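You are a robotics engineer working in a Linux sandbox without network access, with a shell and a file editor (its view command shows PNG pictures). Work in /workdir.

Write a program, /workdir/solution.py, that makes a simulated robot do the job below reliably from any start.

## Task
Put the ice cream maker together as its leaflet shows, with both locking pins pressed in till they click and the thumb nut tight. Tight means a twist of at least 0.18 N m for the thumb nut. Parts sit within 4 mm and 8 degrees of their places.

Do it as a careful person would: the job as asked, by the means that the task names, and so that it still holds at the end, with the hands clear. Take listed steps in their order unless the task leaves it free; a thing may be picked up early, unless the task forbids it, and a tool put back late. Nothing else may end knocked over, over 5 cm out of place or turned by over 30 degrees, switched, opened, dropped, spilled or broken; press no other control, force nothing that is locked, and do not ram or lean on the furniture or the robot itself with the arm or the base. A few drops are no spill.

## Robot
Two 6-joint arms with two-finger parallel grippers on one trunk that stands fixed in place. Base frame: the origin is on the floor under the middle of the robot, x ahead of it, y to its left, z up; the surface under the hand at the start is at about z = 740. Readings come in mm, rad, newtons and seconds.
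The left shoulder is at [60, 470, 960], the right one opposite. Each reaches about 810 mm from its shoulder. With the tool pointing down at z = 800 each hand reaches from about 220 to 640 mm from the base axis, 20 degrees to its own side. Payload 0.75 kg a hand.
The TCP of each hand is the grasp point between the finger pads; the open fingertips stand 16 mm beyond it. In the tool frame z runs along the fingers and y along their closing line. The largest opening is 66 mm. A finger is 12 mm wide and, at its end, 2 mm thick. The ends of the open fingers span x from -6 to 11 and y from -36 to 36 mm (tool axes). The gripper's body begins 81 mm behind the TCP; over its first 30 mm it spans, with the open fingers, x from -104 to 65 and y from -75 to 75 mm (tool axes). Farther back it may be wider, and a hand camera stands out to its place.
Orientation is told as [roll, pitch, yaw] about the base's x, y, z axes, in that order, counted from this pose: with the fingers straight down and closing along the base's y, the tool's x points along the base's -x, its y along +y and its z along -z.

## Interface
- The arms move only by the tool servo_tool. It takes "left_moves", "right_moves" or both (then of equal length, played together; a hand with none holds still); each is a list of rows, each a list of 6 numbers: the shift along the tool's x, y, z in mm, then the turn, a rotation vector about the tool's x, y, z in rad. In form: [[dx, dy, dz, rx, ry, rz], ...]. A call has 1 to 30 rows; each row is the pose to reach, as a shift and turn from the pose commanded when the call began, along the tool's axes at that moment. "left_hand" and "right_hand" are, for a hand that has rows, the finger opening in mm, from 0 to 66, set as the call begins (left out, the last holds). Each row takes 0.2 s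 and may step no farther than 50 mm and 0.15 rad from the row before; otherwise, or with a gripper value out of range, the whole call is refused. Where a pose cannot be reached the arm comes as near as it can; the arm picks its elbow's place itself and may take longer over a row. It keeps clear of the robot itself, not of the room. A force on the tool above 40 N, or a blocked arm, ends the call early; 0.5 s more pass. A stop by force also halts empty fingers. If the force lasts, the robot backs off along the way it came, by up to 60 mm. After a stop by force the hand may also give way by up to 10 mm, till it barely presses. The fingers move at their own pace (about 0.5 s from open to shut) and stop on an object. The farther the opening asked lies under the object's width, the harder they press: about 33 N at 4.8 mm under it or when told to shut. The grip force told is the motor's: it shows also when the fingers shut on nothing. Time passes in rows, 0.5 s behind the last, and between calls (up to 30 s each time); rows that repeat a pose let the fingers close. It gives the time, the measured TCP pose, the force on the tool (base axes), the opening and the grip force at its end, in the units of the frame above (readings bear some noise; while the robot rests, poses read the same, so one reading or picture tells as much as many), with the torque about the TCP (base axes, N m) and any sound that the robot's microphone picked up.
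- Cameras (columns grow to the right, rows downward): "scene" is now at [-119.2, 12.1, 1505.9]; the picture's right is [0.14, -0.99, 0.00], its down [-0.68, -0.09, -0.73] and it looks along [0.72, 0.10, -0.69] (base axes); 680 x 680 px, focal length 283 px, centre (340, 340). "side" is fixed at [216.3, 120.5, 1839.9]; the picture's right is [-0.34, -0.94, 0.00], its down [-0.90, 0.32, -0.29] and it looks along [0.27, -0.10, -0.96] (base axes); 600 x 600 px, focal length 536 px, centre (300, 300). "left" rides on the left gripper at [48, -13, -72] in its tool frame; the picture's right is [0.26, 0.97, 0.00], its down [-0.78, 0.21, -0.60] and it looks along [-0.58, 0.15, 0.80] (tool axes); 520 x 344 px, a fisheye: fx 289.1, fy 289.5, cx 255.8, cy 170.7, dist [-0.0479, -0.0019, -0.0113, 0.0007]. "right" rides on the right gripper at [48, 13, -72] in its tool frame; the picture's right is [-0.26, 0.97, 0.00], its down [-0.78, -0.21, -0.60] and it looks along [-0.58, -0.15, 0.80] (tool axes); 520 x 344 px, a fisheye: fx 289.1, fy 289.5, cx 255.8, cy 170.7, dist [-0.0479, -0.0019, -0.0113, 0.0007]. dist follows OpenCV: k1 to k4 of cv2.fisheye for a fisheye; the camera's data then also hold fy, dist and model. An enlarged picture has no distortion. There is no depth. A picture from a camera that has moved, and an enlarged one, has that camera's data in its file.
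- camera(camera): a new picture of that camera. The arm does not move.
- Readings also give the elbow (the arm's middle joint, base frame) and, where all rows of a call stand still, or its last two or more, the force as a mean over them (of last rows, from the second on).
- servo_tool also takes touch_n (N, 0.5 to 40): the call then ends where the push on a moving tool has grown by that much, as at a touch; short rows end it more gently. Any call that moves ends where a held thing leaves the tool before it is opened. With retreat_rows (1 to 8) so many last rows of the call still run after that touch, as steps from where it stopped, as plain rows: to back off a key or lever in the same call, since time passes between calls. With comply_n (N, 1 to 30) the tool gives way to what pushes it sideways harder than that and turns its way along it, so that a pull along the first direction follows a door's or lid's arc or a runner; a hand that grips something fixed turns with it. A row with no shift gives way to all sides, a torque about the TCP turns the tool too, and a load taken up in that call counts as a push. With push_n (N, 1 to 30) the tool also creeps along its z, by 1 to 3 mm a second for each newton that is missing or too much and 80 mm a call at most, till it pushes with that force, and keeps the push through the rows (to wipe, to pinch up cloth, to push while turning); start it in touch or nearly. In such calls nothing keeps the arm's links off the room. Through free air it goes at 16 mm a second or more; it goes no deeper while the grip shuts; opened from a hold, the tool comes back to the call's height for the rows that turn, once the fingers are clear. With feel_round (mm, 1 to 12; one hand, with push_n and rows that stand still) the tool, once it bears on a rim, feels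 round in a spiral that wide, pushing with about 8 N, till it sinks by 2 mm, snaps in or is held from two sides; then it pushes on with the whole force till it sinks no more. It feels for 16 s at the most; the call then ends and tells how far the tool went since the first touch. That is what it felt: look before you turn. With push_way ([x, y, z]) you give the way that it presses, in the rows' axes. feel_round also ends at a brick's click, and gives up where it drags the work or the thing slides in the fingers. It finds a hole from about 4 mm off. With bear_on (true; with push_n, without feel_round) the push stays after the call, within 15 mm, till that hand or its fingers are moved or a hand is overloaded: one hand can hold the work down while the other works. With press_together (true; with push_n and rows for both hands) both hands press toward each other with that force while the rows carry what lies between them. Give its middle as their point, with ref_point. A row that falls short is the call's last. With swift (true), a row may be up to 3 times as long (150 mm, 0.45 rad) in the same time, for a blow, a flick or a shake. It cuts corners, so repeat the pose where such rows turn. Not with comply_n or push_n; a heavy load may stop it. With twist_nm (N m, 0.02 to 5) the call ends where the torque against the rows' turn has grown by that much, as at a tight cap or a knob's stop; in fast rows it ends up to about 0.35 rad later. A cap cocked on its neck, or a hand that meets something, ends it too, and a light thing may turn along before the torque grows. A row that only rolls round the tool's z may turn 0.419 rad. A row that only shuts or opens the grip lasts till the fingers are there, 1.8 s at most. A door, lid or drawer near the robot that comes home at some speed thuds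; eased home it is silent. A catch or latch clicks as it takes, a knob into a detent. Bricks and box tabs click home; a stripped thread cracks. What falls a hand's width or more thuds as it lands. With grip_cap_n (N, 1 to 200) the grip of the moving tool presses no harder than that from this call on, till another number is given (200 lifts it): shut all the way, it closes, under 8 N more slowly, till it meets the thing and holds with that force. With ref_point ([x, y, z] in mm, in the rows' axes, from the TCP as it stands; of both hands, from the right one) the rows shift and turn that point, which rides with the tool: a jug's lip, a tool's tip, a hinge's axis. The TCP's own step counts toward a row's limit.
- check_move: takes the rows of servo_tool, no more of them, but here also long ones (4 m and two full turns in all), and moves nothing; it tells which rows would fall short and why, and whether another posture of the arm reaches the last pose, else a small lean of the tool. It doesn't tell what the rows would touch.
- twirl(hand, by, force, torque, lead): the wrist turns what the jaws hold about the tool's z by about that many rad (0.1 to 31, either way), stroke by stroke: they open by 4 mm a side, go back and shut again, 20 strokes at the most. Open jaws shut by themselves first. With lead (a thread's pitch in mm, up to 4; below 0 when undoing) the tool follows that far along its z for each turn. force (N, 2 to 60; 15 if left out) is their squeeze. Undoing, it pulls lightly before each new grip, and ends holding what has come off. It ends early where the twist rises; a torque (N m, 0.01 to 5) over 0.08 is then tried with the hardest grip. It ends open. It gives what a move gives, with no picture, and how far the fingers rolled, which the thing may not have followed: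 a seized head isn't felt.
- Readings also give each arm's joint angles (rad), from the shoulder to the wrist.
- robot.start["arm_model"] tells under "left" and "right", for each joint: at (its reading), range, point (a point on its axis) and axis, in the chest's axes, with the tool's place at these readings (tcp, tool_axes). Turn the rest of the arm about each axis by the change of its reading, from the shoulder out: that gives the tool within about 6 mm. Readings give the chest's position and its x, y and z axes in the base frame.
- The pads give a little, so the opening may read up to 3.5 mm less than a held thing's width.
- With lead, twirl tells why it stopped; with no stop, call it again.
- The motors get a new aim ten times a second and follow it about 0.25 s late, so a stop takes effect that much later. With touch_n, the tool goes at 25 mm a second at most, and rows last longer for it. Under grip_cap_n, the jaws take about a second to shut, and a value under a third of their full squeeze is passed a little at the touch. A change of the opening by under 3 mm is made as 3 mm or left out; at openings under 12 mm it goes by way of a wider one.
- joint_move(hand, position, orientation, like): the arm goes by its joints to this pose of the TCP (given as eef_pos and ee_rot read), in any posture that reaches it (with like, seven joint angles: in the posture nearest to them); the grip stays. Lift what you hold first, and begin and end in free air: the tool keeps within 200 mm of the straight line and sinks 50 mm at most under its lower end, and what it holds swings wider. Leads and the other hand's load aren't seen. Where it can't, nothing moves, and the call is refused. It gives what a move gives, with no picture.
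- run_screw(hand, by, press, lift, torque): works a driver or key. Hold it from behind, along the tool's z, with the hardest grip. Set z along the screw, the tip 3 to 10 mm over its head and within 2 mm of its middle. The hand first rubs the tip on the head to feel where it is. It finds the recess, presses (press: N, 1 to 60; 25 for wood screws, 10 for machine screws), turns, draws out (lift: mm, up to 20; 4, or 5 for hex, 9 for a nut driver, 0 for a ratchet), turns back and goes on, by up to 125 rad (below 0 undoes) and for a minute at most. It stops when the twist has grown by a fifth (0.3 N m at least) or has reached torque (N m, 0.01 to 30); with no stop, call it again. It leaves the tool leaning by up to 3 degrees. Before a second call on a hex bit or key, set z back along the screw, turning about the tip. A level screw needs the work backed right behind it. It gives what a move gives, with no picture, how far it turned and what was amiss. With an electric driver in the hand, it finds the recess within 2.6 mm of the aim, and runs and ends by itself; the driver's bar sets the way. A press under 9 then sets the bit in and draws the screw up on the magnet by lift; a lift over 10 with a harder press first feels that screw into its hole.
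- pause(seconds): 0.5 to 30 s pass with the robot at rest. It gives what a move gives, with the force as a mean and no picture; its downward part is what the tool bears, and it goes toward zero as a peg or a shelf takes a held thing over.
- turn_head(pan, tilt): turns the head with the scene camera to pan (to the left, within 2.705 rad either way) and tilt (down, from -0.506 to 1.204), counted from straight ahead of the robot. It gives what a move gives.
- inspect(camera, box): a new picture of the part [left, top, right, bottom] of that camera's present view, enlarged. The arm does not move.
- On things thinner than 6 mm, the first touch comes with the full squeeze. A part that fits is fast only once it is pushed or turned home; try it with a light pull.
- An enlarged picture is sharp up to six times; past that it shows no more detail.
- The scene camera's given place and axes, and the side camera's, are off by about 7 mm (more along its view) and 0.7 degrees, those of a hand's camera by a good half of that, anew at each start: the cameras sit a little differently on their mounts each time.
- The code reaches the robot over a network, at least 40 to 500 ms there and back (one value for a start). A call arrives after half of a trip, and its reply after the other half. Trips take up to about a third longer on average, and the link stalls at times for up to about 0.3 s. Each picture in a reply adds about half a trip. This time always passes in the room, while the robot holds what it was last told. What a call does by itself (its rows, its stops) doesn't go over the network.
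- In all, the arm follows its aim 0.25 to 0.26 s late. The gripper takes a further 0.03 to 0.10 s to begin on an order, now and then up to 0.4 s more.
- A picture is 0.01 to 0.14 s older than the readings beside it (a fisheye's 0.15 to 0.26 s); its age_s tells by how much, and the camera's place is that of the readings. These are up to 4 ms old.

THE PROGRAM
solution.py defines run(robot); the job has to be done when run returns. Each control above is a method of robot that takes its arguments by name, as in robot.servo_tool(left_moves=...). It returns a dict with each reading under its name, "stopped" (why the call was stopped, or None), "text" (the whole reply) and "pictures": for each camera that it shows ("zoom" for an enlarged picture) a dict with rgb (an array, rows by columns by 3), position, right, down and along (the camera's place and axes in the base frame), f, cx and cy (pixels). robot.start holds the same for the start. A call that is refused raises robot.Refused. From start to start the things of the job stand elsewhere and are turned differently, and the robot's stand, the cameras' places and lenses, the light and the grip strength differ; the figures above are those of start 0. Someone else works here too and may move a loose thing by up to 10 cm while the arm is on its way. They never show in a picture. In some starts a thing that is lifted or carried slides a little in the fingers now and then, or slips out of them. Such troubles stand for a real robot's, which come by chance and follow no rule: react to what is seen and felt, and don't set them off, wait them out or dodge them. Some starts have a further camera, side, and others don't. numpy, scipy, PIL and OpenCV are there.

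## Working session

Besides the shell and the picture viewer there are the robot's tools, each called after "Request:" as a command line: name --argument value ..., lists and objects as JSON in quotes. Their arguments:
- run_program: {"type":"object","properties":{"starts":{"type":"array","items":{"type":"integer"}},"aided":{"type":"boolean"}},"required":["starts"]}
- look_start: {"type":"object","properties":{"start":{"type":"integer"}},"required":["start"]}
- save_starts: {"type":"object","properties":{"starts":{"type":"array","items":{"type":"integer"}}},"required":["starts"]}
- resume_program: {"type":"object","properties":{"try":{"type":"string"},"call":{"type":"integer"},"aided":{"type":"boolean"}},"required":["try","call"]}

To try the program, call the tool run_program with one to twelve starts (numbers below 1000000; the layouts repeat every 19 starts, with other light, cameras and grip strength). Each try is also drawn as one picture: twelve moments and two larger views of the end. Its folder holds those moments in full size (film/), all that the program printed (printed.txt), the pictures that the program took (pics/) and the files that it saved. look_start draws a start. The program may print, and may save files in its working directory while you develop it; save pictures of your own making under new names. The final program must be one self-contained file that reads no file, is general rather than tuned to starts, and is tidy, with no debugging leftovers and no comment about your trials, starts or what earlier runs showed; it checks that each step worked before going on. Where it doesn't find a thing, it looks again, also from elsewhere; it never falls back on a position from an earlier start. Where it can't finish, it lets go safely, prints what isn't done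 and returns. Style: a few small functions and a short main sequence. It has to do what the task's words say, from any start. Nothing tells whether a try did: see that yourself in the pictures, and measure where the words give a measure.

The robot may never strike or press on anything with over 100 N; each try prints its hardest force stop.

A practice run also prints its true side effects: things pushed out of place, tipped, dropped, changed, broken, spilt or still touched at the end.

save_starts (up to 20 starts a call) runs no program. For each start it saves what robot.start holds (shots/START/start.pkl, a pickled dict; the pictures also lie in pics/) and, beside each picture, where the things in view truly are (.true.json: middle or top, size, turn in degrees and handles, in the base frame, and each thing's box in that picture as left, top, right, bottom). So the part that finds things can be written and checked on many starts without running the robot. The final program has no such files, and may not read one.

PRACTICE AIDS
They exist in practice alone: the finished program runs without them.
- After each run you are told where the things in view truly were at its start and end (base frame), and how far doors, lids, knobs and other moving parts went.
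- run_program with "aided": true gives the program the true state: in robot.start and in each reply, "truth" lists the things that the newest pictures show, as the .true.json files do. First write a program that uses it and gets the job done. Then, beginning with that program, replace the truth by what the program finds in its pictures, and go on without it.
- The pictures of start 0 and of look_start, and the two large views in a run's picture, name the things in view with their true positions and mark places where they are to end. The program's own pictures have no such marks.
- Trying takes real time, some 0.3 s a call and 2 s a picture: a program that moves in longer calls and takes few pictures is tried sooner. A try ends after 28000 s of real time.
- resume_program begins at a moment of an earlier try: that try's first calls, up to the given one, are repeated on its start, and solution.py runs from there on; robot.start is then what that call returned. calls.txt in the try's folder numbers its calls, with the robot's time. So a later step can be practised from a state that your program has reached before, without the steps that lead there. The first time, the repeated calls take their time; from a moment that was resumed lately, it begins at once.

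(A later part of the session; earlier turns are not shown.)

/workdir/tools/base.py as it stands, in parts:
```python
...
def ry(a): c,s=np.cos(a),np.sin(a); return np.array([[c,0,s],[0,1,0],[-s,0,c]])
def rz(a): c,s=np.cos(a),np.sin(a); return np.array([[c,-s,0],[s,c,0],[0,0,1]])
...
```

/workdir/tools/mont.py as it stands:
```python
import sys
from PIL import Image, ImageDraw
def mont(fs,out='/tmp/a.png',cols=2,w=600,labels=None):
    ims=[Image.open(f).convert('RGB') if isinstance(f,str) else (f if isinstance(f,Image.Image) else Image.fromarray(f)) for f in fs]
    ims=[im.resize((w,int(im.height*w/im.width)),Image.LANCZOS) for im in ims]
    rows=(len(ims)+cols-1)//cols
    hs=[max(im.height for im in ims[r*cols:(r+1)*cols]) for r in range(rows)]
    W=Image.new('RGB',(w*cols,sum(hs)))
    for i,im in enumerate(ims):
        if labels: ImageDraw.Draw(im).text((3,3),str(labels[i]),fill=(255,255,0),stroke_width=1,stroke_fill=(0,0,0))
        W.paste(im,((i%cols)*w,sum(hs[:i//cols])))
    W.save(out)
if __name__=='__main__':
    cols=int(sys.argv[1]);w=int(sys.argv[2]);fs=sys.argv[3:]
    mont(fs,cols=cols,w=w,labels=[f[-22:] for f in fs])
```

Request:
run_program --starts '[0,19]'

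```text
start 0: the program ran to its end; ended at 170 s after 157 calls; force stops 0; side effects: none; picture: runs/004_start0/film.png
truly, at the start (base frame, mm): ice cream tub middle [461.0, 93.0, 818.0], turned -11.0 degrees; ice pack middle [542.0, 445.0, 808.0], turned 0.0 degrees; ice pack middle [629.0, 429.0, 802.0], turned -45.0 degrees; ice pack middle [541.0, 325.0, 808.0], turned 0.0 degrees; ice pack middle [541.0, 265.0, 808.0], turned 0.0 degrees; cream can middle [413.0, -277.0, 803.0], turned 59.0 degrees; dasher middle [560.0, -255.0, 831.0], turned -89.0 degrees; cream can lid middle [492.0, -122.0, 757.0], turned 22.0 degrees; cross bar middle [345.0, 423.0, 764.0], turned 114.0 degrees; hand crank middle [496.0, -248.0, 775.0], turned -96.0 degrees; locking pin middle [466.0, 381.0, 757.0], turned 26.0 degrees; locking pin middle [494.0, 451.0, 756.0], turned 90.0 degrees; thumb nut middle [451.0, 286.0, 754.0], turned 180.0 degrees; cream can tray middle [494.0, -196.0, 753.0], turned -89.0 degrees; ice pack tray middle [457.0, 356.0, 755.0], turned -90.0 degrees
truly, at the end (base frame, mm): ice cream tub middle [461.0, 93.0, 818.0], turned -11.0 degrees; ice pack middle [542.0, 445.0, 808.0], turned 0.0 degrees; ice pack middle [629.0, 429.0, 802.0], turned -45.0 degrees; ice pack middle [541.0, 325.0, 808.0], turned 0.0 degrees; ice pack middle [541.0, 265.0, 808.0], turned 0.0 degrees; cream can middle [413.0, -277.0, 803.0], turned 59.0 degrees; dasher middle [560.0, -255.0, 831.0], turned -89.0 degrees; cream can lid middle [492.0, -122.0, 757.0], turned 22.0 degrees; cross bar middle [345.0, 423.0, 764.0], turned 114.0 degrees; hand crank middle [496.0, -248.0, 775.0], turned -96.0 degrees; locking pin middle [466.0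, 381.0, 757.0], turned 26.0 degrees; locking pin middle [494.0, 451.0, 756.0], turned 90.0 degrees; thumb nut middle [451.0, 286.0, 754.0], turned 180.0 degrees
.2  1.5 -0.1] [13.2, -6.6, 0.7] 66.1 None 89.7
left [522. 237. 959.] err [-0.8 -0.6  2.3] [-0.5  0.  -0.1] [-17.1, 11.4, -5.4] 66.1 None 92.5
left [ 280.  600. 1080.] err [  1.1  -0.5 -10.1] [-1.5  0.9  0.1] [0.6, -0.7, -6.2] 66.1 None 95.8
right [357.  68. 969.] err [ 0.4 -0.6  2.7] [ 0.1  0.1 -0.2] [-0.5, -2.9, 1.1] 66.1 None 99.9
right [379.  28. 971.] err [ -0.7   1.5 -18.1] [-1.4  0.9  0.2] [12.1, 21.1, 2.2] 66.1 None 102.4
right [420.  16. 982.] err [-0.4  0.6  3.1] [ 0.1 -0.1 -0.1] [-14.9, -19.2, -6.3] 66.1 None 105.0
right [458. -12. 970.] err [-0.6  2.2 -9.1] [-0.5  0.7 -0.1] [14.5, 14.6, 4.9] 66.1 None 107.5
right [ 489. -149.  965.] err [ -0.5   2.  -16.9] [-0.7  1.8 -0. ] [17.0, 14.7, 3.1] 66.1 None 110.3
right [ 444. -203.  965.] err [  0.1   1.2 -12.2] [-0.5  1.6  0.2] [12.0, 8.0, 0.2] 66.1 None 113.5
right [ 423. -129.  965.] err [-0.6 -1.   2.5] [ 0.6 -0.   0.2] [-13.0, -12.3, -4.9] 66.1 None 116.6
right [464. -87. 965.] err [-1.5  0.6  2.1] [ 0.4 -0.   0.3] [-19.5, -16.5, -7.4] 66.1 None 119.7
right [ 511. -193.  965.] err [ -0.7   3.  -18.4] [-0.3  2.   0.1] [11.0, 7.8, -1.5] 66.1 None 123.1
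right [ 414. -181.  965.] err [  0.6   0.3 -12.3] [-0.4  1.3 -0.5] [12.6, 11.4, 1.1] 66.1 None 126.4
right [ 392. -289.  965.] err [-0.1  2.2 -7.2] [-0.   0.9 -0.1] [10.4, 6.8, 0.7] 66.1 None 129.8
right [ 482. -289.  965.] err [-2.4  0.   0.9] [ 0.7  0.2 -0.1] [-14.5, -7.3, -3.4] 66.1 None 133.1
right [ 536. -301.  965.] err [-2.7  1.5  0.1] [0.9 0.2 0.1] [-17.2, -5.2, -3.8] 66.1 None 136.3
right [ 547. -287. 1003.] err [-1.1 -0.7  0.1] [0.6 0.6 0.1] [-22.2, -9.9, -7.0] 66.1 None 139.4
right [ 514. -290.  997.] err [  1.7   1.6 -15.1] [-0.1  1.8  0.2] [18.5, 7.7, 4.0] 66.1 None 142.3
right [ 525. -249. 1003.] err [-0.7 -1.5  0.6] [0.8 0.3 0.2] [-20.0, -9.7, -7.3] 66.1 None 145.2
right [ 533. -225. 1002.] err [-0.5 -0.7  0.7] [0.6 0.2 0. ] [-23.2, -12.3, -7.8] 66.1 None 148.0
right [ 429. -256.  976.] err [ 1.9  0.3 -9.4] [-0.1  1.5  0.1] [13.4, 6.3, -0.1] 66.1 None 151.6
right [ 376. -230.  968.] err [ 2.2  1.7 -8.1] [-0.   1.2 -0.2] [9.8, 8.3, 0.4] 66.1 None 154.9
right [ 399. -269.  978.] err [-2.3  0.8  1.8] [ 0.9  0.3 -0.1] [-10.8, -5.8, -3.5] 66.1 None 158.3
right [ 386. -353.  965.] err [ 1.2  1.4 -7.1] [0.5 1.2 0.1] [12.7, 3.4, 1.5] 66.1 None 161.7
right [ 462. -335.  965.] err [-1.1  0.1  0.1] [ 0.9  0.3 -0.5] [-13.5, -3.8, -4.2] 66.1 None 165.0
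right [ 280. -600. 1080.] err [  0.9   1.1 -13.8] [2.2 1.2 0.8] [1.9, -1.5, -5.9] 66.1 None 169.7

start 19: the program ran to its end; ended at 148 s after 157 calls; force stops 0; side effects: none; picture: runs/004_start19/film.png
truly, at the start (base frame, mm): ice cream tub middle [461.0, 93.0, 818.0], turned -11.0 degrees; ice pack middle [542.0, 445.0, 808.0], turned 0.0 degrees; ice pack middle [629.0, 429.0, 802.0], turned -45.0 degrees; ice pack middle [541.0, 325.0, 808.0], turned 0.0 degrees; ice pack middle [541.0, 265.0, 808.0], turned 0.0 degrees; cream can middle [413.0, -277.0, 803.0], turned 59.0 degrees; dasher middle [560.0, -255.0, 831.0], turned -89.0 degrees; cream can lid middle [492.0, -122.0, 757.0], turned 22.0 degrees; cross bar middle [345.0, 423.0, 764.0], turned 114.0 degrees; hand crank middle [496.0, -248.0, 775.0], turned -96.0 degrees; locking pin middle [466.0, 381.0, 757.0], turned 26.0 degrees; locking pin middle [494.0, 451.0, 756.0], turned 90.0 degrees; thumb nut middle [451.0, 286.0, 754.0], turned 180.0 degrees; cream can tray middle [494.0, -196.0, 753.0], turned -89.0 degrees; ice pack tray middle [457.0, 356.0, 755.0], turned -90.0 degrees
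truly, at the end (base frame, mm): ice cream tub middle [461.0, 93.0, 818.0], turned -11.0 degrees; ice pack middle [542.0, 445.0, 808.0], turned 0.0 degrees; ice pack middle [629.0, 429.0, 802.0], turned -45.0 degrees; ice pack middle [541.0, 325.0, 808.0], turned 0.0 degrees; ice pack middle [541.0, 265.0, 808.0], turned 0.0 degrees; cream can middle [413.0, -277.0, 803.0], turned 59.0 degrees; dasher middle [560.0, -255.0, 831.0], turned -89.0 degrees; cream can lid middle [492.0, -122.0, 757.0], turned 22.0 degrees; cross bar middle [345.0, 423.0, 764.0], turned 114.0 degrees; hand crank middle [496.0, -248.0, 775.0], turned -96.0 degrees; locking pin middle [466.0, 381.0, 757.0], turned 26.0 degrees; locking pin middle [494.0, 451.0, 756.0], turned 90.0 degrees; thumb nut middle [451.0, 286.0, 754.0], turned 180.0 degrees; ice pack tray middle [457.0, 356.0, 755.0], turned -90.0 degrees
9] [ 0.3  1.6 -0.1] [13.4, -7.4, 0.6] 65.9 None 78.0
left [522. 237. 959.] err [-1.3 -1.3  2.4] [-0.4  0.3 -0.2] [-16.9, 11.1, -5.1] 65.9 None 80.3
left [ 280.  600. 1080.] err [  1.   -1.3 -10.9] [-1.7  1.1  0.4] [1.3, -0.5, -7.9] 65.9 None 83.2
right [357.  68. 969.] err [ 2.4 -1.3  3.7] [-0.  -0.2 -0.2] [-11.0, -25.4, -6.6] 65.9 None 87.1
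right [379.  28. 971.] err [  0.4   1.6 -18.8] [-1.9  0.8 -0.3] [11.8, 21.0, 3.3] 65.9 None 89.2
right [420.  16. 982.] err [-0.  -1.   4.3] [ 0. -0.  0.] [-15.2, -20.1, -7.7] 65.9 None 91.4
right [458. -12. 970.] err [ -0.3   0.2 -12.5] [-0.9  1.  -0.3] [17.1, 18.1, 5.2] 65.9 None 93.5
right [ 489. -149.  965.] err [ -1.7   2.  -16.5] [-0.9  1.4 -0.1] [21.0, 18.3, 3.3] 65.9 None 95.8
right [ 444. -203.  965.] err [ -0.8   2.  -12.9] [-0.7  1.4  0.4] [13.7, 9.9, 1.0] 65.9 None 98.5
right [ 423. -129.  965.] err [-0.8 -0.9  2.7] [ 0.5 -0.1  0. ] [-12.2, -12.8, -4.4] 65.9 None 101.2
right [464. -87. 965.] err [-1.2  1.2  4.3] [ 0.1 -0.   0.2] [-20.4, -17.3, -6.9] 65.9 None 104.0
right [ 511. -193.  965.] err [  0.3   2.7 -14.5] [-0.4  1.8  0.5] [19.9, 13.0, 2.9] 65.9 None 107.0
right [ 414. -181.  965.] err [ 0.6 -1.  -9.9] [-0.6  1.1 -0.3] [8.7, 6.7, -1.8] 65.9 None 109.9
right [ 392. -289.  965.] err [ 0.9  2.3 -3.5] [0. 1. 0.] [10.6, 6.4, 2.4] 65.9 None 112.8
right [ 482. -289.  965.] err [-1.6  0.1  1.8] [ 0.6 -0.1 -0. ] [-13.8, -6.1, -3.5] 65.9 None 115.7
right [ 536. -301.  965.] err [-2.3  1.5  0. ] [ 0.5  0.1 -0.1] [-18.0, -5.2, -4.4] 65.9 None 118.4
right [ 547. -287. 1003.] err [ 0.1 -1.1  2.4] [ 0.8  0.2 -0. ] [-21.7, -9.4, -7.7] 65.9 None 121.1
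right [ 514. -290.  997.] err [  1.8   2.4 -12.9] [-0.2  1.8  0.6] [19.0, 7.8, 3.4] 65.9 None 123.6
right [ 525. -249. 1003.] err [ 0.1 -1.1  2.3] [0.4 0.  0.2] [-22.3, -10.0, -7.8] 65.9 None 126.1
right [ 533. -225. 1002.] err [-0.7 -0.9  2.1] [0.2 0.3 0.3] [-18.7, -10.3, -5.8] 65.9 None 128.5
right [ 429. -256.  976.] err [ 2.6 -0.3 -8.2] [-0.1  1.1 -0.1] [15.7, 6.2, 2.5] 65.9 None 131.6
right [ 376. -230.  968.] err [ 2.3  0.9 -7.4] [-0.4  1.  -0.3] [11.1, 8.6, 1.1] 65.9 None 134.5
right [ 399. -269.  978.] err [-2.8  1.1  2.1] [ 0.8 -0.1  0.1] [-11.7, -6.4, -3.9] 65.9 None 137.6
right [ 386. -353.  965.] err [-0.1  1.9 -4.9] [0.2 1.  0.3] [9.9, 2.7, -0.4] 65.9 None 140.6
right [ 462. -335.  965.] err [-2.3 -0.8  2. ] [ 0.8  0.1 -0.3] [-13.5, -4.2, -3.4] 65.9 None 143.5
right [ 280. -600. 1080.] err [  1.7   0.3 -11.9] [2.  1.1 0.7] [1.4, 0.0, -7.3] 65.9 None 147.8
```

```bash
cd /workdir; ls -la --time-style=full-iso runs/*/log.pkl
```

```text
-rw-r--r-- 1 agent agent  3848747 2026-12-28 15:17:59.564492350 +0000 runs/003_start0/log.pkl
-rw-r--r-- 1 agent agent 91305140 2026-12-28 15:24:23.936508563 +0000 runs/004_start0/log.pkl
-rw-r--r-- 1 agent agent 91304980 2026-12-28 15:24:08.808507924 +0000 runs/004_start19/log.pkl
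```

```bash
cd /workdir; df -h . | tail -1; python3 - <<'EOF'
import sys,pickle; sys.path.insert(0,'tools')
from mont import mont
st,L=pickle.load(open('runs/004_start0/log.pkl','rb'))
Z=[e for e in L if e[0]=='zoom']
idx=[i for i,e in enumerate(Z) if not e[2].startswith('wide') and e[2]!='scene']
print([(i,Z[i][2]) for i in idx])
sel=[8,14,20,28,32,36,40,44,48,68,72,76,80,84,86,90,92,96,100,56]
mont([Z[i][3]['pictures']['zoom']['rgb'] for i in sel],cols=4,w=400,labels=[f"{i} {Z[i][2]}" for i in sel])
EOF
```

```text
/dev/vda        252G  1.8G   80G   3% /
[(8, 'tub'), (10, 'tub'), (12, 'tub'), (14, 'tub'), (16, 'tub'), (18, 'tub'), (20, 'bar'), (22, 'bar'), (24, 'bar'), (26, 'bar'), (28, 'bar'), (30, 'bar'), (32, 'pins'), (34, 'pins'), (36, 'pins'), (38, 'pins'), (40, 'pins'), (42, 'pins'), (44, 'nut'), (46, 'nut'), (48, 'nut'), (50, 'nut'), (52, 'packs'), (54, 'packs'), (56, 'packs'), (58, 'packs'), (60, 'tub'), (62, 'tub'), (64, 'tub'), (66, 'tub'), (68, 'lid'), (70, 'lid'), (72, 'lid'), (74, 'lid'), (76, 'crank'), (78, 'crank'), (80, 'crank'), (82, 'crank'), (84, 'crank'), (86, 'dasher'), (88, 'dasher'), (90, 'dasher'), (92, 'dasher'), (94, 'can'), (96, 'can'), (98, 'can'), (100, 'can'), (102, 'can')]
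```

View /tmp/a.png

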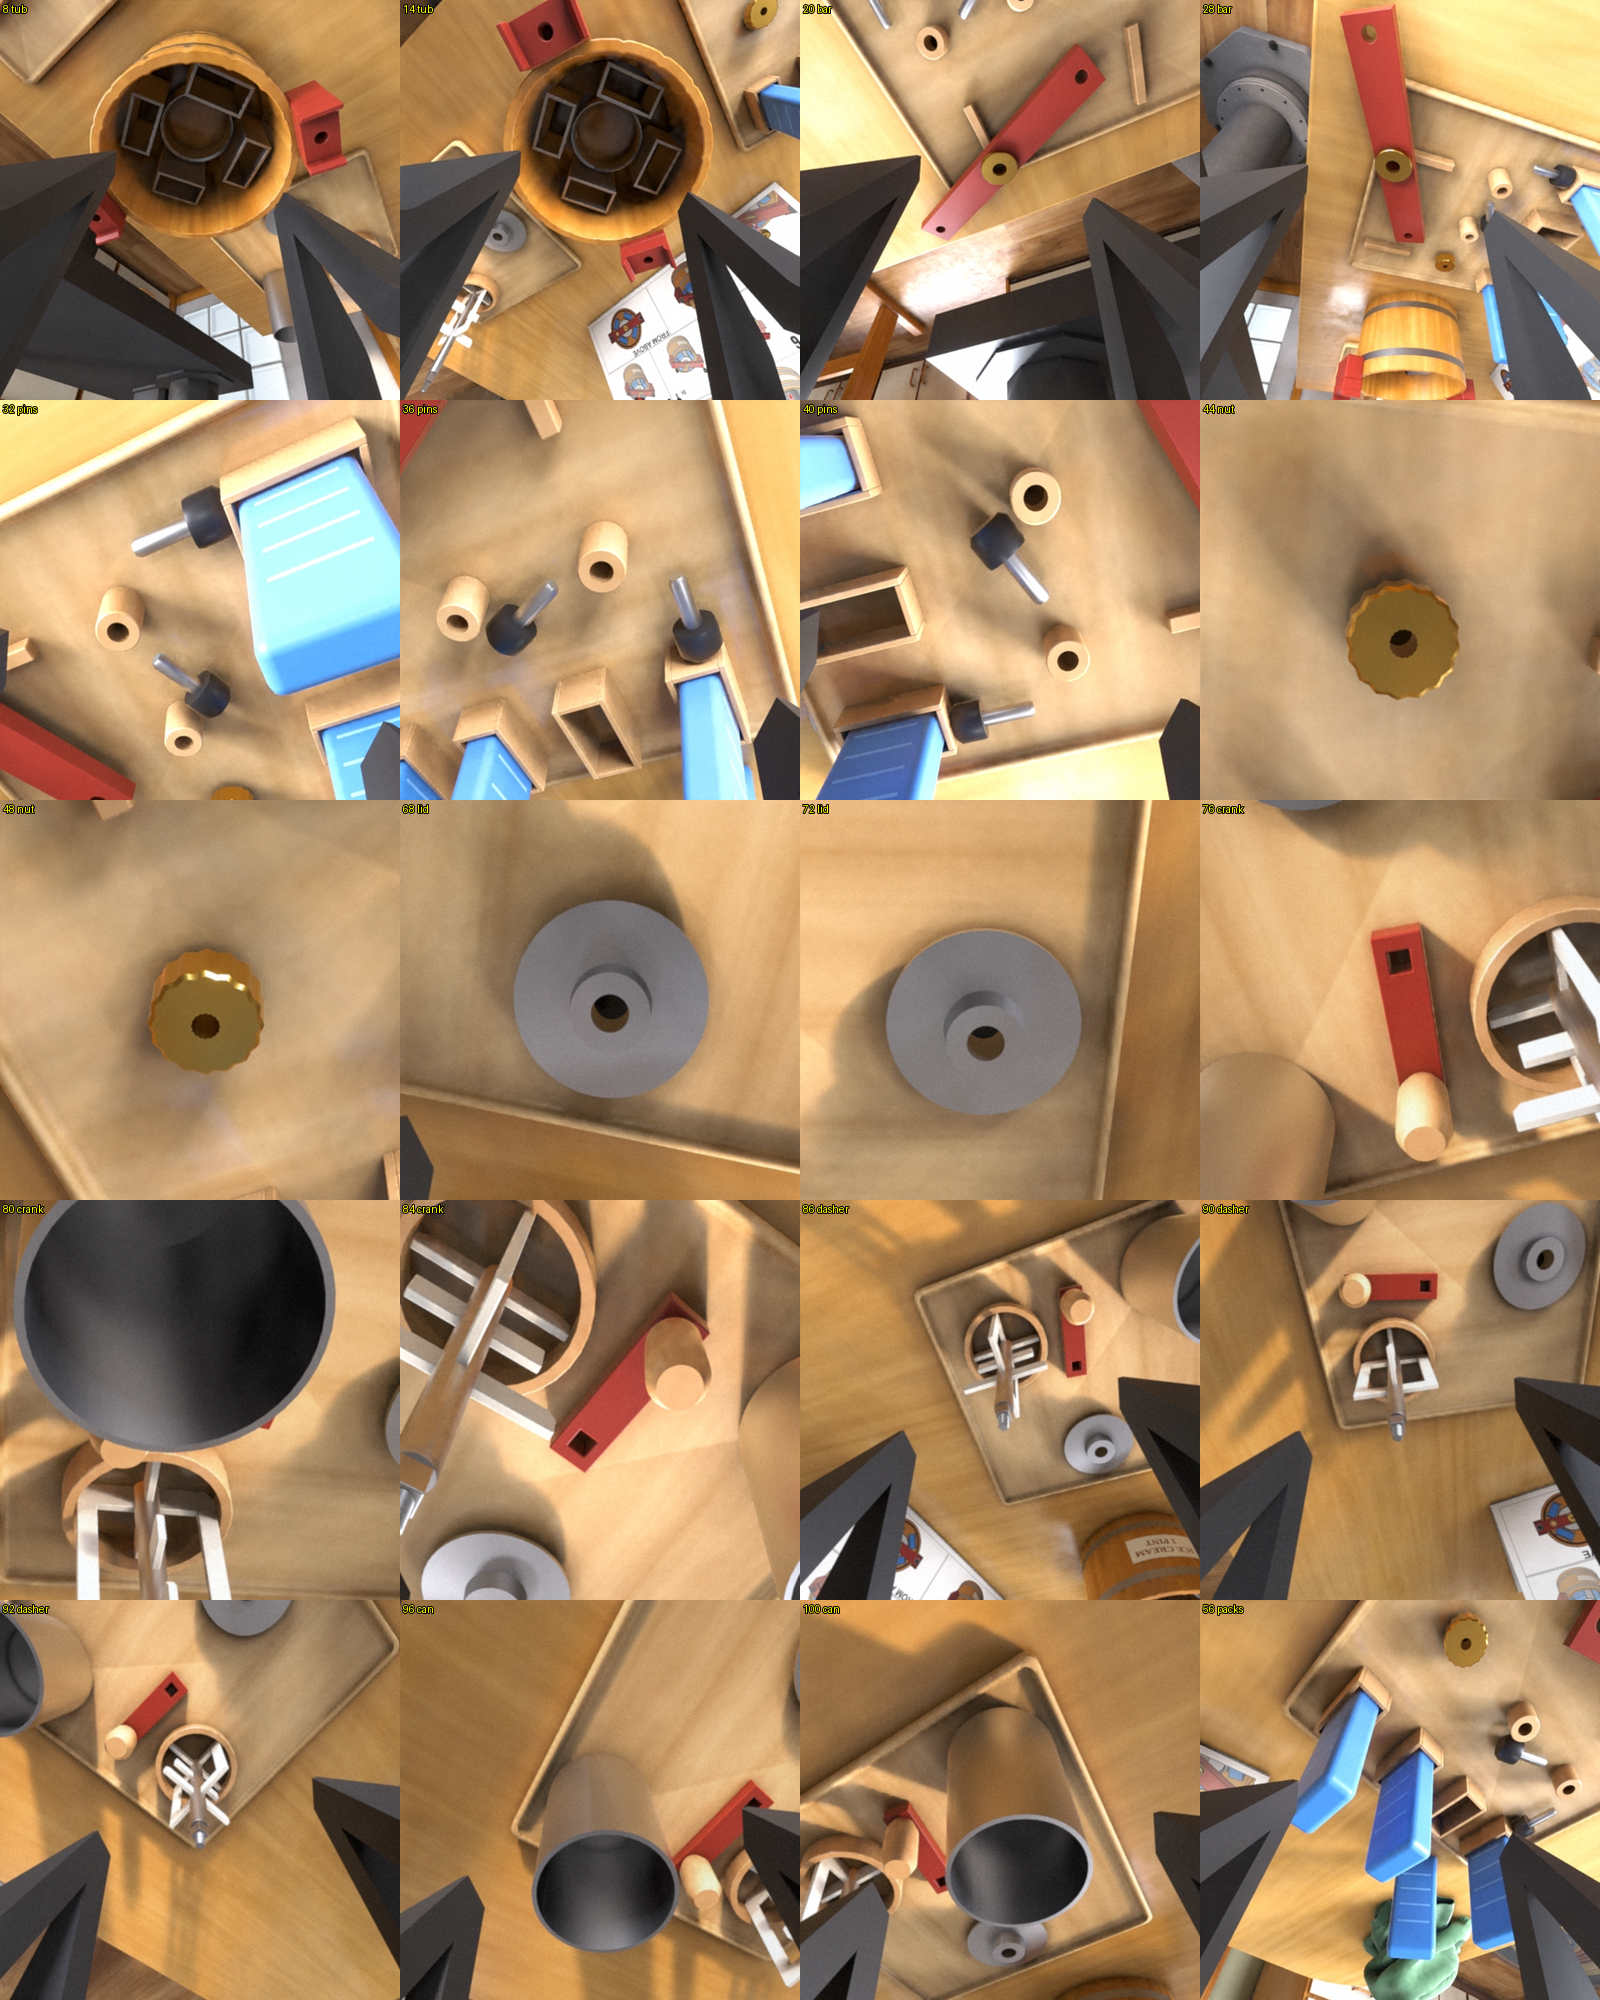

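```bash
cd /workdir; cat > tools/eng.py <<'EOF'
import numpy as np, cv2
from scipy.spatial.transform import Rotation as Rot
from base import rx,ry,rz
def frame(p=(0,0,0),R=np.eye(3)):
    T=np.eye(4);T[:3,:3]=R;T[:3,3]=p;return T
def inv(T): return frame(-T[:3,:3].T@T[:3,3],T[:3,:3].T)
def at(T,P): return np.asarray(P,float)@T[:3,:3].T+T[:3,3]
def unit(v): return v/(np.linalg.norm(v,axis=-1,keepdims=True)+1e-12)
def twist(x): return frame(x[:3],Rot.from_rotvec(x[3:]).as_matrix())
def seg(a,b,step):
    a,b=np.array(a,float),np.array(b,float);n=max(1,int(np.linalg.norm(b-a)/step+.37))
    return a+np.outer((np.arange(n)+.5)/n,b-a),np.tile(unit(b-a),(n,1))
def slab(c,d,lo,hi):
    d=np.where(abs(d)<1e-9,1e-9,d);a,b=(lo-c)/d,(hi-c)/d
    return np.minimum(a,b),np.maximum(a,b)
class Box:
    def __init__(s,lo,hi,T=np.eye(4),r=0,use="all"):
        s.lo,s.hi,s.T,s.r,s.use=np.minimum(lo,hi)*1.,np.maximum(lo,hi)*1.,T,r,use
    def edges(s,c,step):
        lo,hi=s.lo+s.r,s.hi-s.r;out=[]
        for k in range(3):
            i,j=(k+1)%3,(k+2)%3
            for si in(0,1):
                for sj in(0,1):
                    a=lo.copy();a[i]=(lo,hi)[si][i];a[j]=(lo,hi)[sj][j];b=a.copy();b[k]=hi[k]
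                    top=k<2 and a[2]==hi[2]
                    if s.use=="none" or s.use=="top" and not top or s.use=="up" and k<2 and not top: continue
                    P,T=seg(a,b,step);ok=np.ones(len(P),bool)
                    if s.r:
                        ok&=((c[i]-a[i])*(si-.5)>0)!=((c[j]-a[j])*(sj-.5)>0)
                        n=unit(np.cross(T,P-c));P=P+s.r*n*np.sign(n@(a-(lo+hi)/2))[:,None]
                    out.append((P,T,ok))
        return out
    def hides(s,c,D):
        m=.3+.42*s.r
        a,b=slab(c,D,s.lo+m,s.hi-m);return np.maximum(a.max(1),0)<np.minimum(b.min(1),1)
class Tube:
    def __init__(s,r,z0,z1,ri=0,T=np.eye(4),use="tbis"):
        s.r,s.z0,s.z1,s.ri,s.T,s.use=r,z0,z1,ri,T,use
    def edges(s,c,step):
        out=[]
        for key,r,z in(("t",s.r,s.z1),("b",s.r,s.z0),("i",s.ri,s.z1),("j",s.ri,s.z0)):
            if key in s.use and r:
                n=max(12,int(6.28*r/step));a=(np.arange(n)+.5)*2*np.pi/n
                out.append((np.c_[r*np.cos(a),r*np.sin(a),z+0*a],np.c_[-np.sin(a),np.cos(a),0*a],np.ones(n,bool)))
        if "s" in s.use:
            d=np.hypot(c[0],c[1])
            for sg in(-1,1):
                a=np.arctan2(c[1],c[0])+sg*np.arccos(min(1,s.r/d));x,y=s.r*np.cos(a),s.r*np.sin(a)
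                P,T=seg([x,y,s.z0],[x,y,s.z1],step);out.append((P,T,np.full(len(P),d>s.r*1.05)))
        return out
    def hides(s,c,D):
        def span(r):
            A=D[:,0]**2+D[:,1]**2+1e-12;B=D[:,:2]@c[:2]/A;q=np.sqrt(np.maximum(B*B-(c[:2]@c[:2]-r*r)/A,0));return -B-q,-B+q
        a,b=slab(c[2],D[:,2],s.z0+.15,s.z1-.15);t1,t2=span(s.r-.15)
        lo,hi=np.maximum(np.maximum(a,t1),0),np.minimum(np.minimum(b,t2),1);h=lo<hi
        if s.ri:
            s1,s2=span(s.ri+.15);h&=~((s1<=lo)&(s2>=hi))
        return h
def outline(solids,c,step):
    P,T,K,I=[],[],[],[]
    for n,s in enumerate(solids):
        for p,t,k in s.edges(at(inv(s.T),c),step):
            P.append(at(s.T,p));T.append(t@s.T[:3,:3].T);K.append(k);I.append(np.full(len(p),n))
    return np.vstack(P),np.vstack(T),np.concatenate(K),np.concatenate(I)
def hidden(world,c,P):
    h=np.zeros(len(P),bool)
    for solids,T in world:
        for s in solids:
            M=inv(T@s.T);cc=at(M,c);h|=s.hides(cc,at(M,P)-cc)
    return h
class View:
    def __init__(s,pic,mask=None):
        s.rgb=pic["rgb"];s.f=pic["f"];s.c=np.array([pic["cx"],pic["cy"]])-.5;s.mask=mask
        u,_,v=np.linalg.svd(np.array([pic["right"],pic["down"],pic["along"]]).T)
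        s.T0=frame(pic["position"],u@v);s.T=s.T0.copy()
        s.img=cv2.GaussianBlur(np.sqrt(s.rgb.astype(np.float32)+4),(0,0),.9)
    def px(s,P,T=None):
        X=at(inv(s.T if T is None else T),P);return X[:,:2]/np.maximum(X[:,2:],1)*s.f+s.c
    def inside(s,u,m=3):
        ok=(u.min(1)>m)&(u[:,0]<s.rgb.shape[1]-m)&(u[:,1]<s.rgb.shape[0]-m)
        if s.mask is not None:
            v=np.clip(u,0,s.rgb.shape[0]-1).astype(int);ok&=~s.mask[v[:,1],v[:,0]]
        return ok
    def normals(s,P,T):
        u=s.px(P);t=unit(s.px(P+.1*T)-u);return u,np.c_[-t[:,1],t[:,0]]
    def match(s,u,n,reach):
        k=int(np.ceil(reach*2))+2;o=np.arange(-k,k+1.);t=np.c_[-n[:,1],n[:,0]];prof=0
        for side in(-2,0,2):
            g=(u[:,None]+o[None,:,None]*n[:,None]+side*t[:,None]).astype(np.float32)
            prof=prof+cv2.remap(s.img,g[...,0],g[...,1],cv2.INTER_LINEAR,borderMode=cv2.BORDER_REPLICATE)/3
        g=np.linalg.norm(prof[:,2:]-prof[:,:-2],axis=2)/2;o=o[2:-2]
        a,b,c=g[:,:-2],g[:,1:-1],g[:,2:]
        w=np.where((b>=a)&(b>c),b*b/(b*b+.25**2),0);j=np.argmax(w*np.exp(-.5*(o/reach)**2),1);i=np.arange(len(u))
        a,b,c=a[i,j],b[i,j],c[i,j]
        return o[j]+np.clip(.5*(a-c)/np.minimum(a-2*b+c,-1e-6),-.5,.5),w[i,j]
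    def oriented(s,blur):
        gx,gy=cv2.Sobel(s.img,cv2.CV_32F,1,0)/8,cv2.Sobel(s.img,cv2.CV_32F,0,1)/8
        xx,yy,xy=(gx*gx).sum(2),(gy*gy).sum(2),(gx*gy).sum(2);out=[]
        ang=.5*np.arctan2(2*xy,xx-yy);m=xx+yy;m=m/(m+.3**2)
        if s.mask is not None: m=m*~s.mask
        for k in range(12):
            e=cv2.GaussianBlur((m*np.cos(ang-k*np.pi/12)**16).astype(np.float32),(0,0),blur);out.append(e-cv2.blur(e,(31,31)))
        return np.array(out)
def draw(v,u,scale=1,col=(0,255,0)):
    im=cv2.resize(v.rgb,None,fx=scale,fy=scale,interpolation=cv2.INTER_CUBIC)
    for p in u: cv2.circle(im,tuple(int(x) for x in ((p+.5)*scale-.5)*8),7,col,-1,cv2.LINE_AA,3)
    return im
EOF
cat > tools/models.py <<'EOF'
from eng import *
D=dict(tub_h=125,tub_r=88.5,tub_ri=81,pk_r=57,pk_l=24.5,pk_w=11.5,pk_t=3,pk_h=68,ring_r=38,ring_t=3,ring_h=22,
 br_x0=88,br_x1=113,br_w=17,br_t=4,br_h=146,br_top=156,br_z0=105,hole_x=100,hole_r=4.5,hoop_r=90,h1a=20,h1b=28,h2a=90,h2b=98,
 pack_l=23,pack_w=10,pack_h=125,pack_r=3,can_r=36,can_ri=34,can_h=115,
 lid_r=38,lid_z0=6,lid_z1=10,hub_r=14,hub_h=22,lid_ri=6.5,
 bar_l=112,bar_w=15,bar_h=12,boss_r=17.5,boss_h=18,boss_ri=6.5,bhole_x=100,bhole_r=4.5,
 cr_x0=-10,cr_x1=70,cr_w=10,cr_h=10,sq=4.5,han_x=59,han_r=11,han_h=58,han_tr=7.5,han_z=52,
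 head_r=10.5,head_z0=26,head_z1=39,head_tr=7,pin_h=42,pin_r=4,nut_r=13.3,nut_z0=5,nut_h=17,nut_ri=3,
 da_w=32,da_t=2,da_b=6,da_h=100,da_z0=0,sh_r=6,sh_h=150,sq_h=160,sq_w=4,st_r=3,st_h=171,
 rack_x=85,rack_l=24.5,rack_w=11.5,rack_t=3,rack_h=31,so_x=-5,so_y=50,so_y2=0,so_r=10,so_ri=4.5,so_h=26,rail_x=-85,rail_y=60,rail_l=25,rail_w=4,rail_h=16,
 cup_x=65,cup_y=60,cup_r=40,cup_ri=35,cup_h=26)
def pocket(T,w,l,t,z0,h):
    return [Box([-w-t,-l-t,z0],[-w,l+t,h],T,use="none"),Box([w,-l-t,z0],[w+t,l+t,h],T,use="none"),Box([-w,l,z0],[w,l+t,h],T,use="none"),Box([-w,-l,z0],[w,-l-t,h],T,use="none"),
      Box([-w-t,-l-t,h-.01],[w+t,l+t,h],T,use="top"),Box([-w,-l,h-.01],[w,l,h],T,use="top")]
_h=Box.hides
Box.hides=lambda s,c,D_: _h(s,c,D_) if (s.hi-s.lo).min()>.1 else np.zeros(len(D_),bool)
def build(name,d):
    g=type("G",(),d)
    if name=="ice cream tub":
        S=[Tube(g.tub_r,0,g.tub_h,g.tub_ri,use="ti"),Tube(g.ring_r+g.ring_t,8,g.ring_h,g.ring_r,use="ti"),Tube(g.hoop_r,g.h1a,g.h1b,85,use="tb"),Tube(g.hoop_r,g.h2a,g.h2b,85,use="tb")]
        for k in range(4): S+=pocket(frame(R=rz(np.pi/4+k*np.pi/2))@frame([g.pk_r,0,0]),g.pk_w,g.pk_l,g.pk_t,8,g.pk_h)
        for k in range(2):
            T=frame(R=rz(k*np.pi));w=g.br_w+g.br_t
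            S+=[Box([g.br_x0,-w,g.br_z0],[g.br_x1,w,g.br_h],T),Tube(g.hole_r,g.br_h-.01,g.br_h,T=T@frame([g.hole_x,0,0]),use="t")]
            S+=[Box([g.br_x0,s*g.br_w,g.br_h],[g.br_x1,s*w,g.br_top],T,use="up") for s in(-1,1)]
        return S
    if name=="ice pack": return [Box([-g.pack_l,-g.pack_w,0],[g.pack_l,g.pack_w,g.pack_h],r=g.pack_r)]
    if name=="cream can": return [Tube(g.can_r,0,g.can_h,g.can_ri)]
    if name=="cream can lid": return [Tube(g.lid_r,g.lid_z0,g.lid_z1,use="tb"),Tube(g.hub_r,g.lid_z1,g.hub_h,g.lid_ri)]
    if name=="cross bar": return [Box([-g.bar_l,-g.bar_w,0],[g.bar_l,g.bar_w,g.bar_h]),Tube(g.boss_r,g.bar_h,g.boss_h,g.boss_ri)]+[Tube(g.bhole_r,g.bar_h-.01,g.bar_h,T=frame([s*g.bhole_x,0,0]),use="t") for s in(-1,1)]
    if name=="hand crank":
        T=frame([g.han_x,0,0])
        return [Box([g.cr_x0,-g.cr_w,0],[g.cr_x1,g.cr_w,g.cr_h]),Box([-g.sq,-g.sq,g.cr_h-.01],[g.sq,g.sq,g.cr_h],use="top"),Tube(g.han_r,g.cr_h+5,g.han_z,T=T,use="s"),Tube(g.han_tr,g.han_z,g.han_h,T=T,use="t")]
    if name=="locking pin": return [Tube(g.pin_r,0,g.head_z0,use="bs"),Tube(g.head_r,g.head_z0,g.head_z1,use="bs"),Tube(g.head_tr,g.head_z1,g.pin_h,use="t")]
    if name=="thumb nut": return [Tube(g.nut_r,g.nut_z0,g.nut_h,g.nut_ri)]
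    if name=="dasher":
        S=[Tube(g.sh_r,g.da_h,g.sh_h,use="ts"),Box([-g.sq_w,-g.sq_w,g.sh_h],[g.sq_w,g.sq_w,g.sq_h],use="up"),Tube(g.st_r,g.sq_h,g.st_h,use="ts")]
        S+=[Box([-g.da_w,-g.da_t,g.da_h-g.da_b],[g.da_w,g.da_t,g.da_h])]+[Box([s*g.da_w,-g.da_t,0],[s*(g.da_w-g.da_b),g.da_t,g.da_h]) for s in(-1,1)]
        return S
    if name=="ice pack tray":
        S=[]
        for y in(-90,-30,30,90): S+=pocket(frame([g.rack_x,y,0]),g.rack_l,g.rack_w,g.rack_t,6,g.rack_h)
        S+=[Tube(g.so_r,6,g.so_h,g.so_ri,T=frame([g.so_x,y,0])) for y in(g.so_y,g.so_y2)]
        S+=[Box([g.rail_x-g.rail_l,s*g.rail_y-g.rail_w,6],[g.rail_x+g.rail_l,s*g.rail_y+g.rail_w,g.rail_h]) for s in(-1,1)]
        return S
    if name=="cream can tray": return [Tube(g.cup_r,6,g.cup_h,g.cup_ri,T=frame([g.cup_x,-g.cup_y,0]))]
def truth_pose(t):
    n=t["name"];c=np.array(t["centre"]);y=np.radians(t["yaw"]);z0=t["foot_top_z"][0]
    if "tray" in n: return frame([c[0],c[1],740],rz(y+np.pi/2))
    if n=="hand crank": return frame([c[0],c[1],z0],rz(y))@frame([-30,0,0])
    if n=="locking pin" and t["tilt"]>45: return frame(c,rz(y)@ry(np.radians(t["tilt"])))@frame([0,0,-21])
    return frame(c,rz(y))@frame([0,0,-t["size"][2]/2])
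EOF
cat > t1.py <<'EOF'
import sys,json;sys.path.insert(0,'tools')
from models import *
from mont import mont
from PIL import Image
things=json.load(open('shots/0/pics/000_scene.true.json'))['things']
W=[(build(t['name'],D),truth_pose(t)) for t in things]
ims=[]
for k in (6,7,8):
    p=json.load(open(f'runs/002_start0/pics/00{k}_zoom.json'));p['rgb']=np.array(Image.open(f'runs/002_start0/pics/00{k}_zoom.png').convert('RGB'))
    v=View(p);U=[];N=[]
    for S,T in W:
        P,Tg,K,_=outline(S,at(inv(T),v.T[:3,3]),2);P=at(T,P);Tg=Tg@T[:3,:3].T;K&=~hidden(W,v.T[:3,3],P)
        u,n=v.normals(P[K],Tg[K]);ok=v.inside(u);U.append(u[ok]);N.append(n[ok])
    U=np.vstack(U);N=np.vstack(N);O=v.oriented(2);b=np.round(np.arctan2(N[:,1],N[:,0])/np.pi*12).astype(int)%12
    best=max((O[b,np.clip(U[:,1]+dy,0,599).astype(int),np.clip(U[:,0]+dx,0,599).astype(int)].sum(),dx,dy) for dx in range(-60,60,2) for dy in range(-60,60,2));print(best)
    ims.append(draw(v,U+best[1:],1.3))
mont(ims,cols=2,w=780)
EOF
python3 t1.py
```

```text
(np.float32(407.22815), 6, -10)
(np.float32(225.4689), 4, -22)
(np.float32(241.72906), 4, -6)
```

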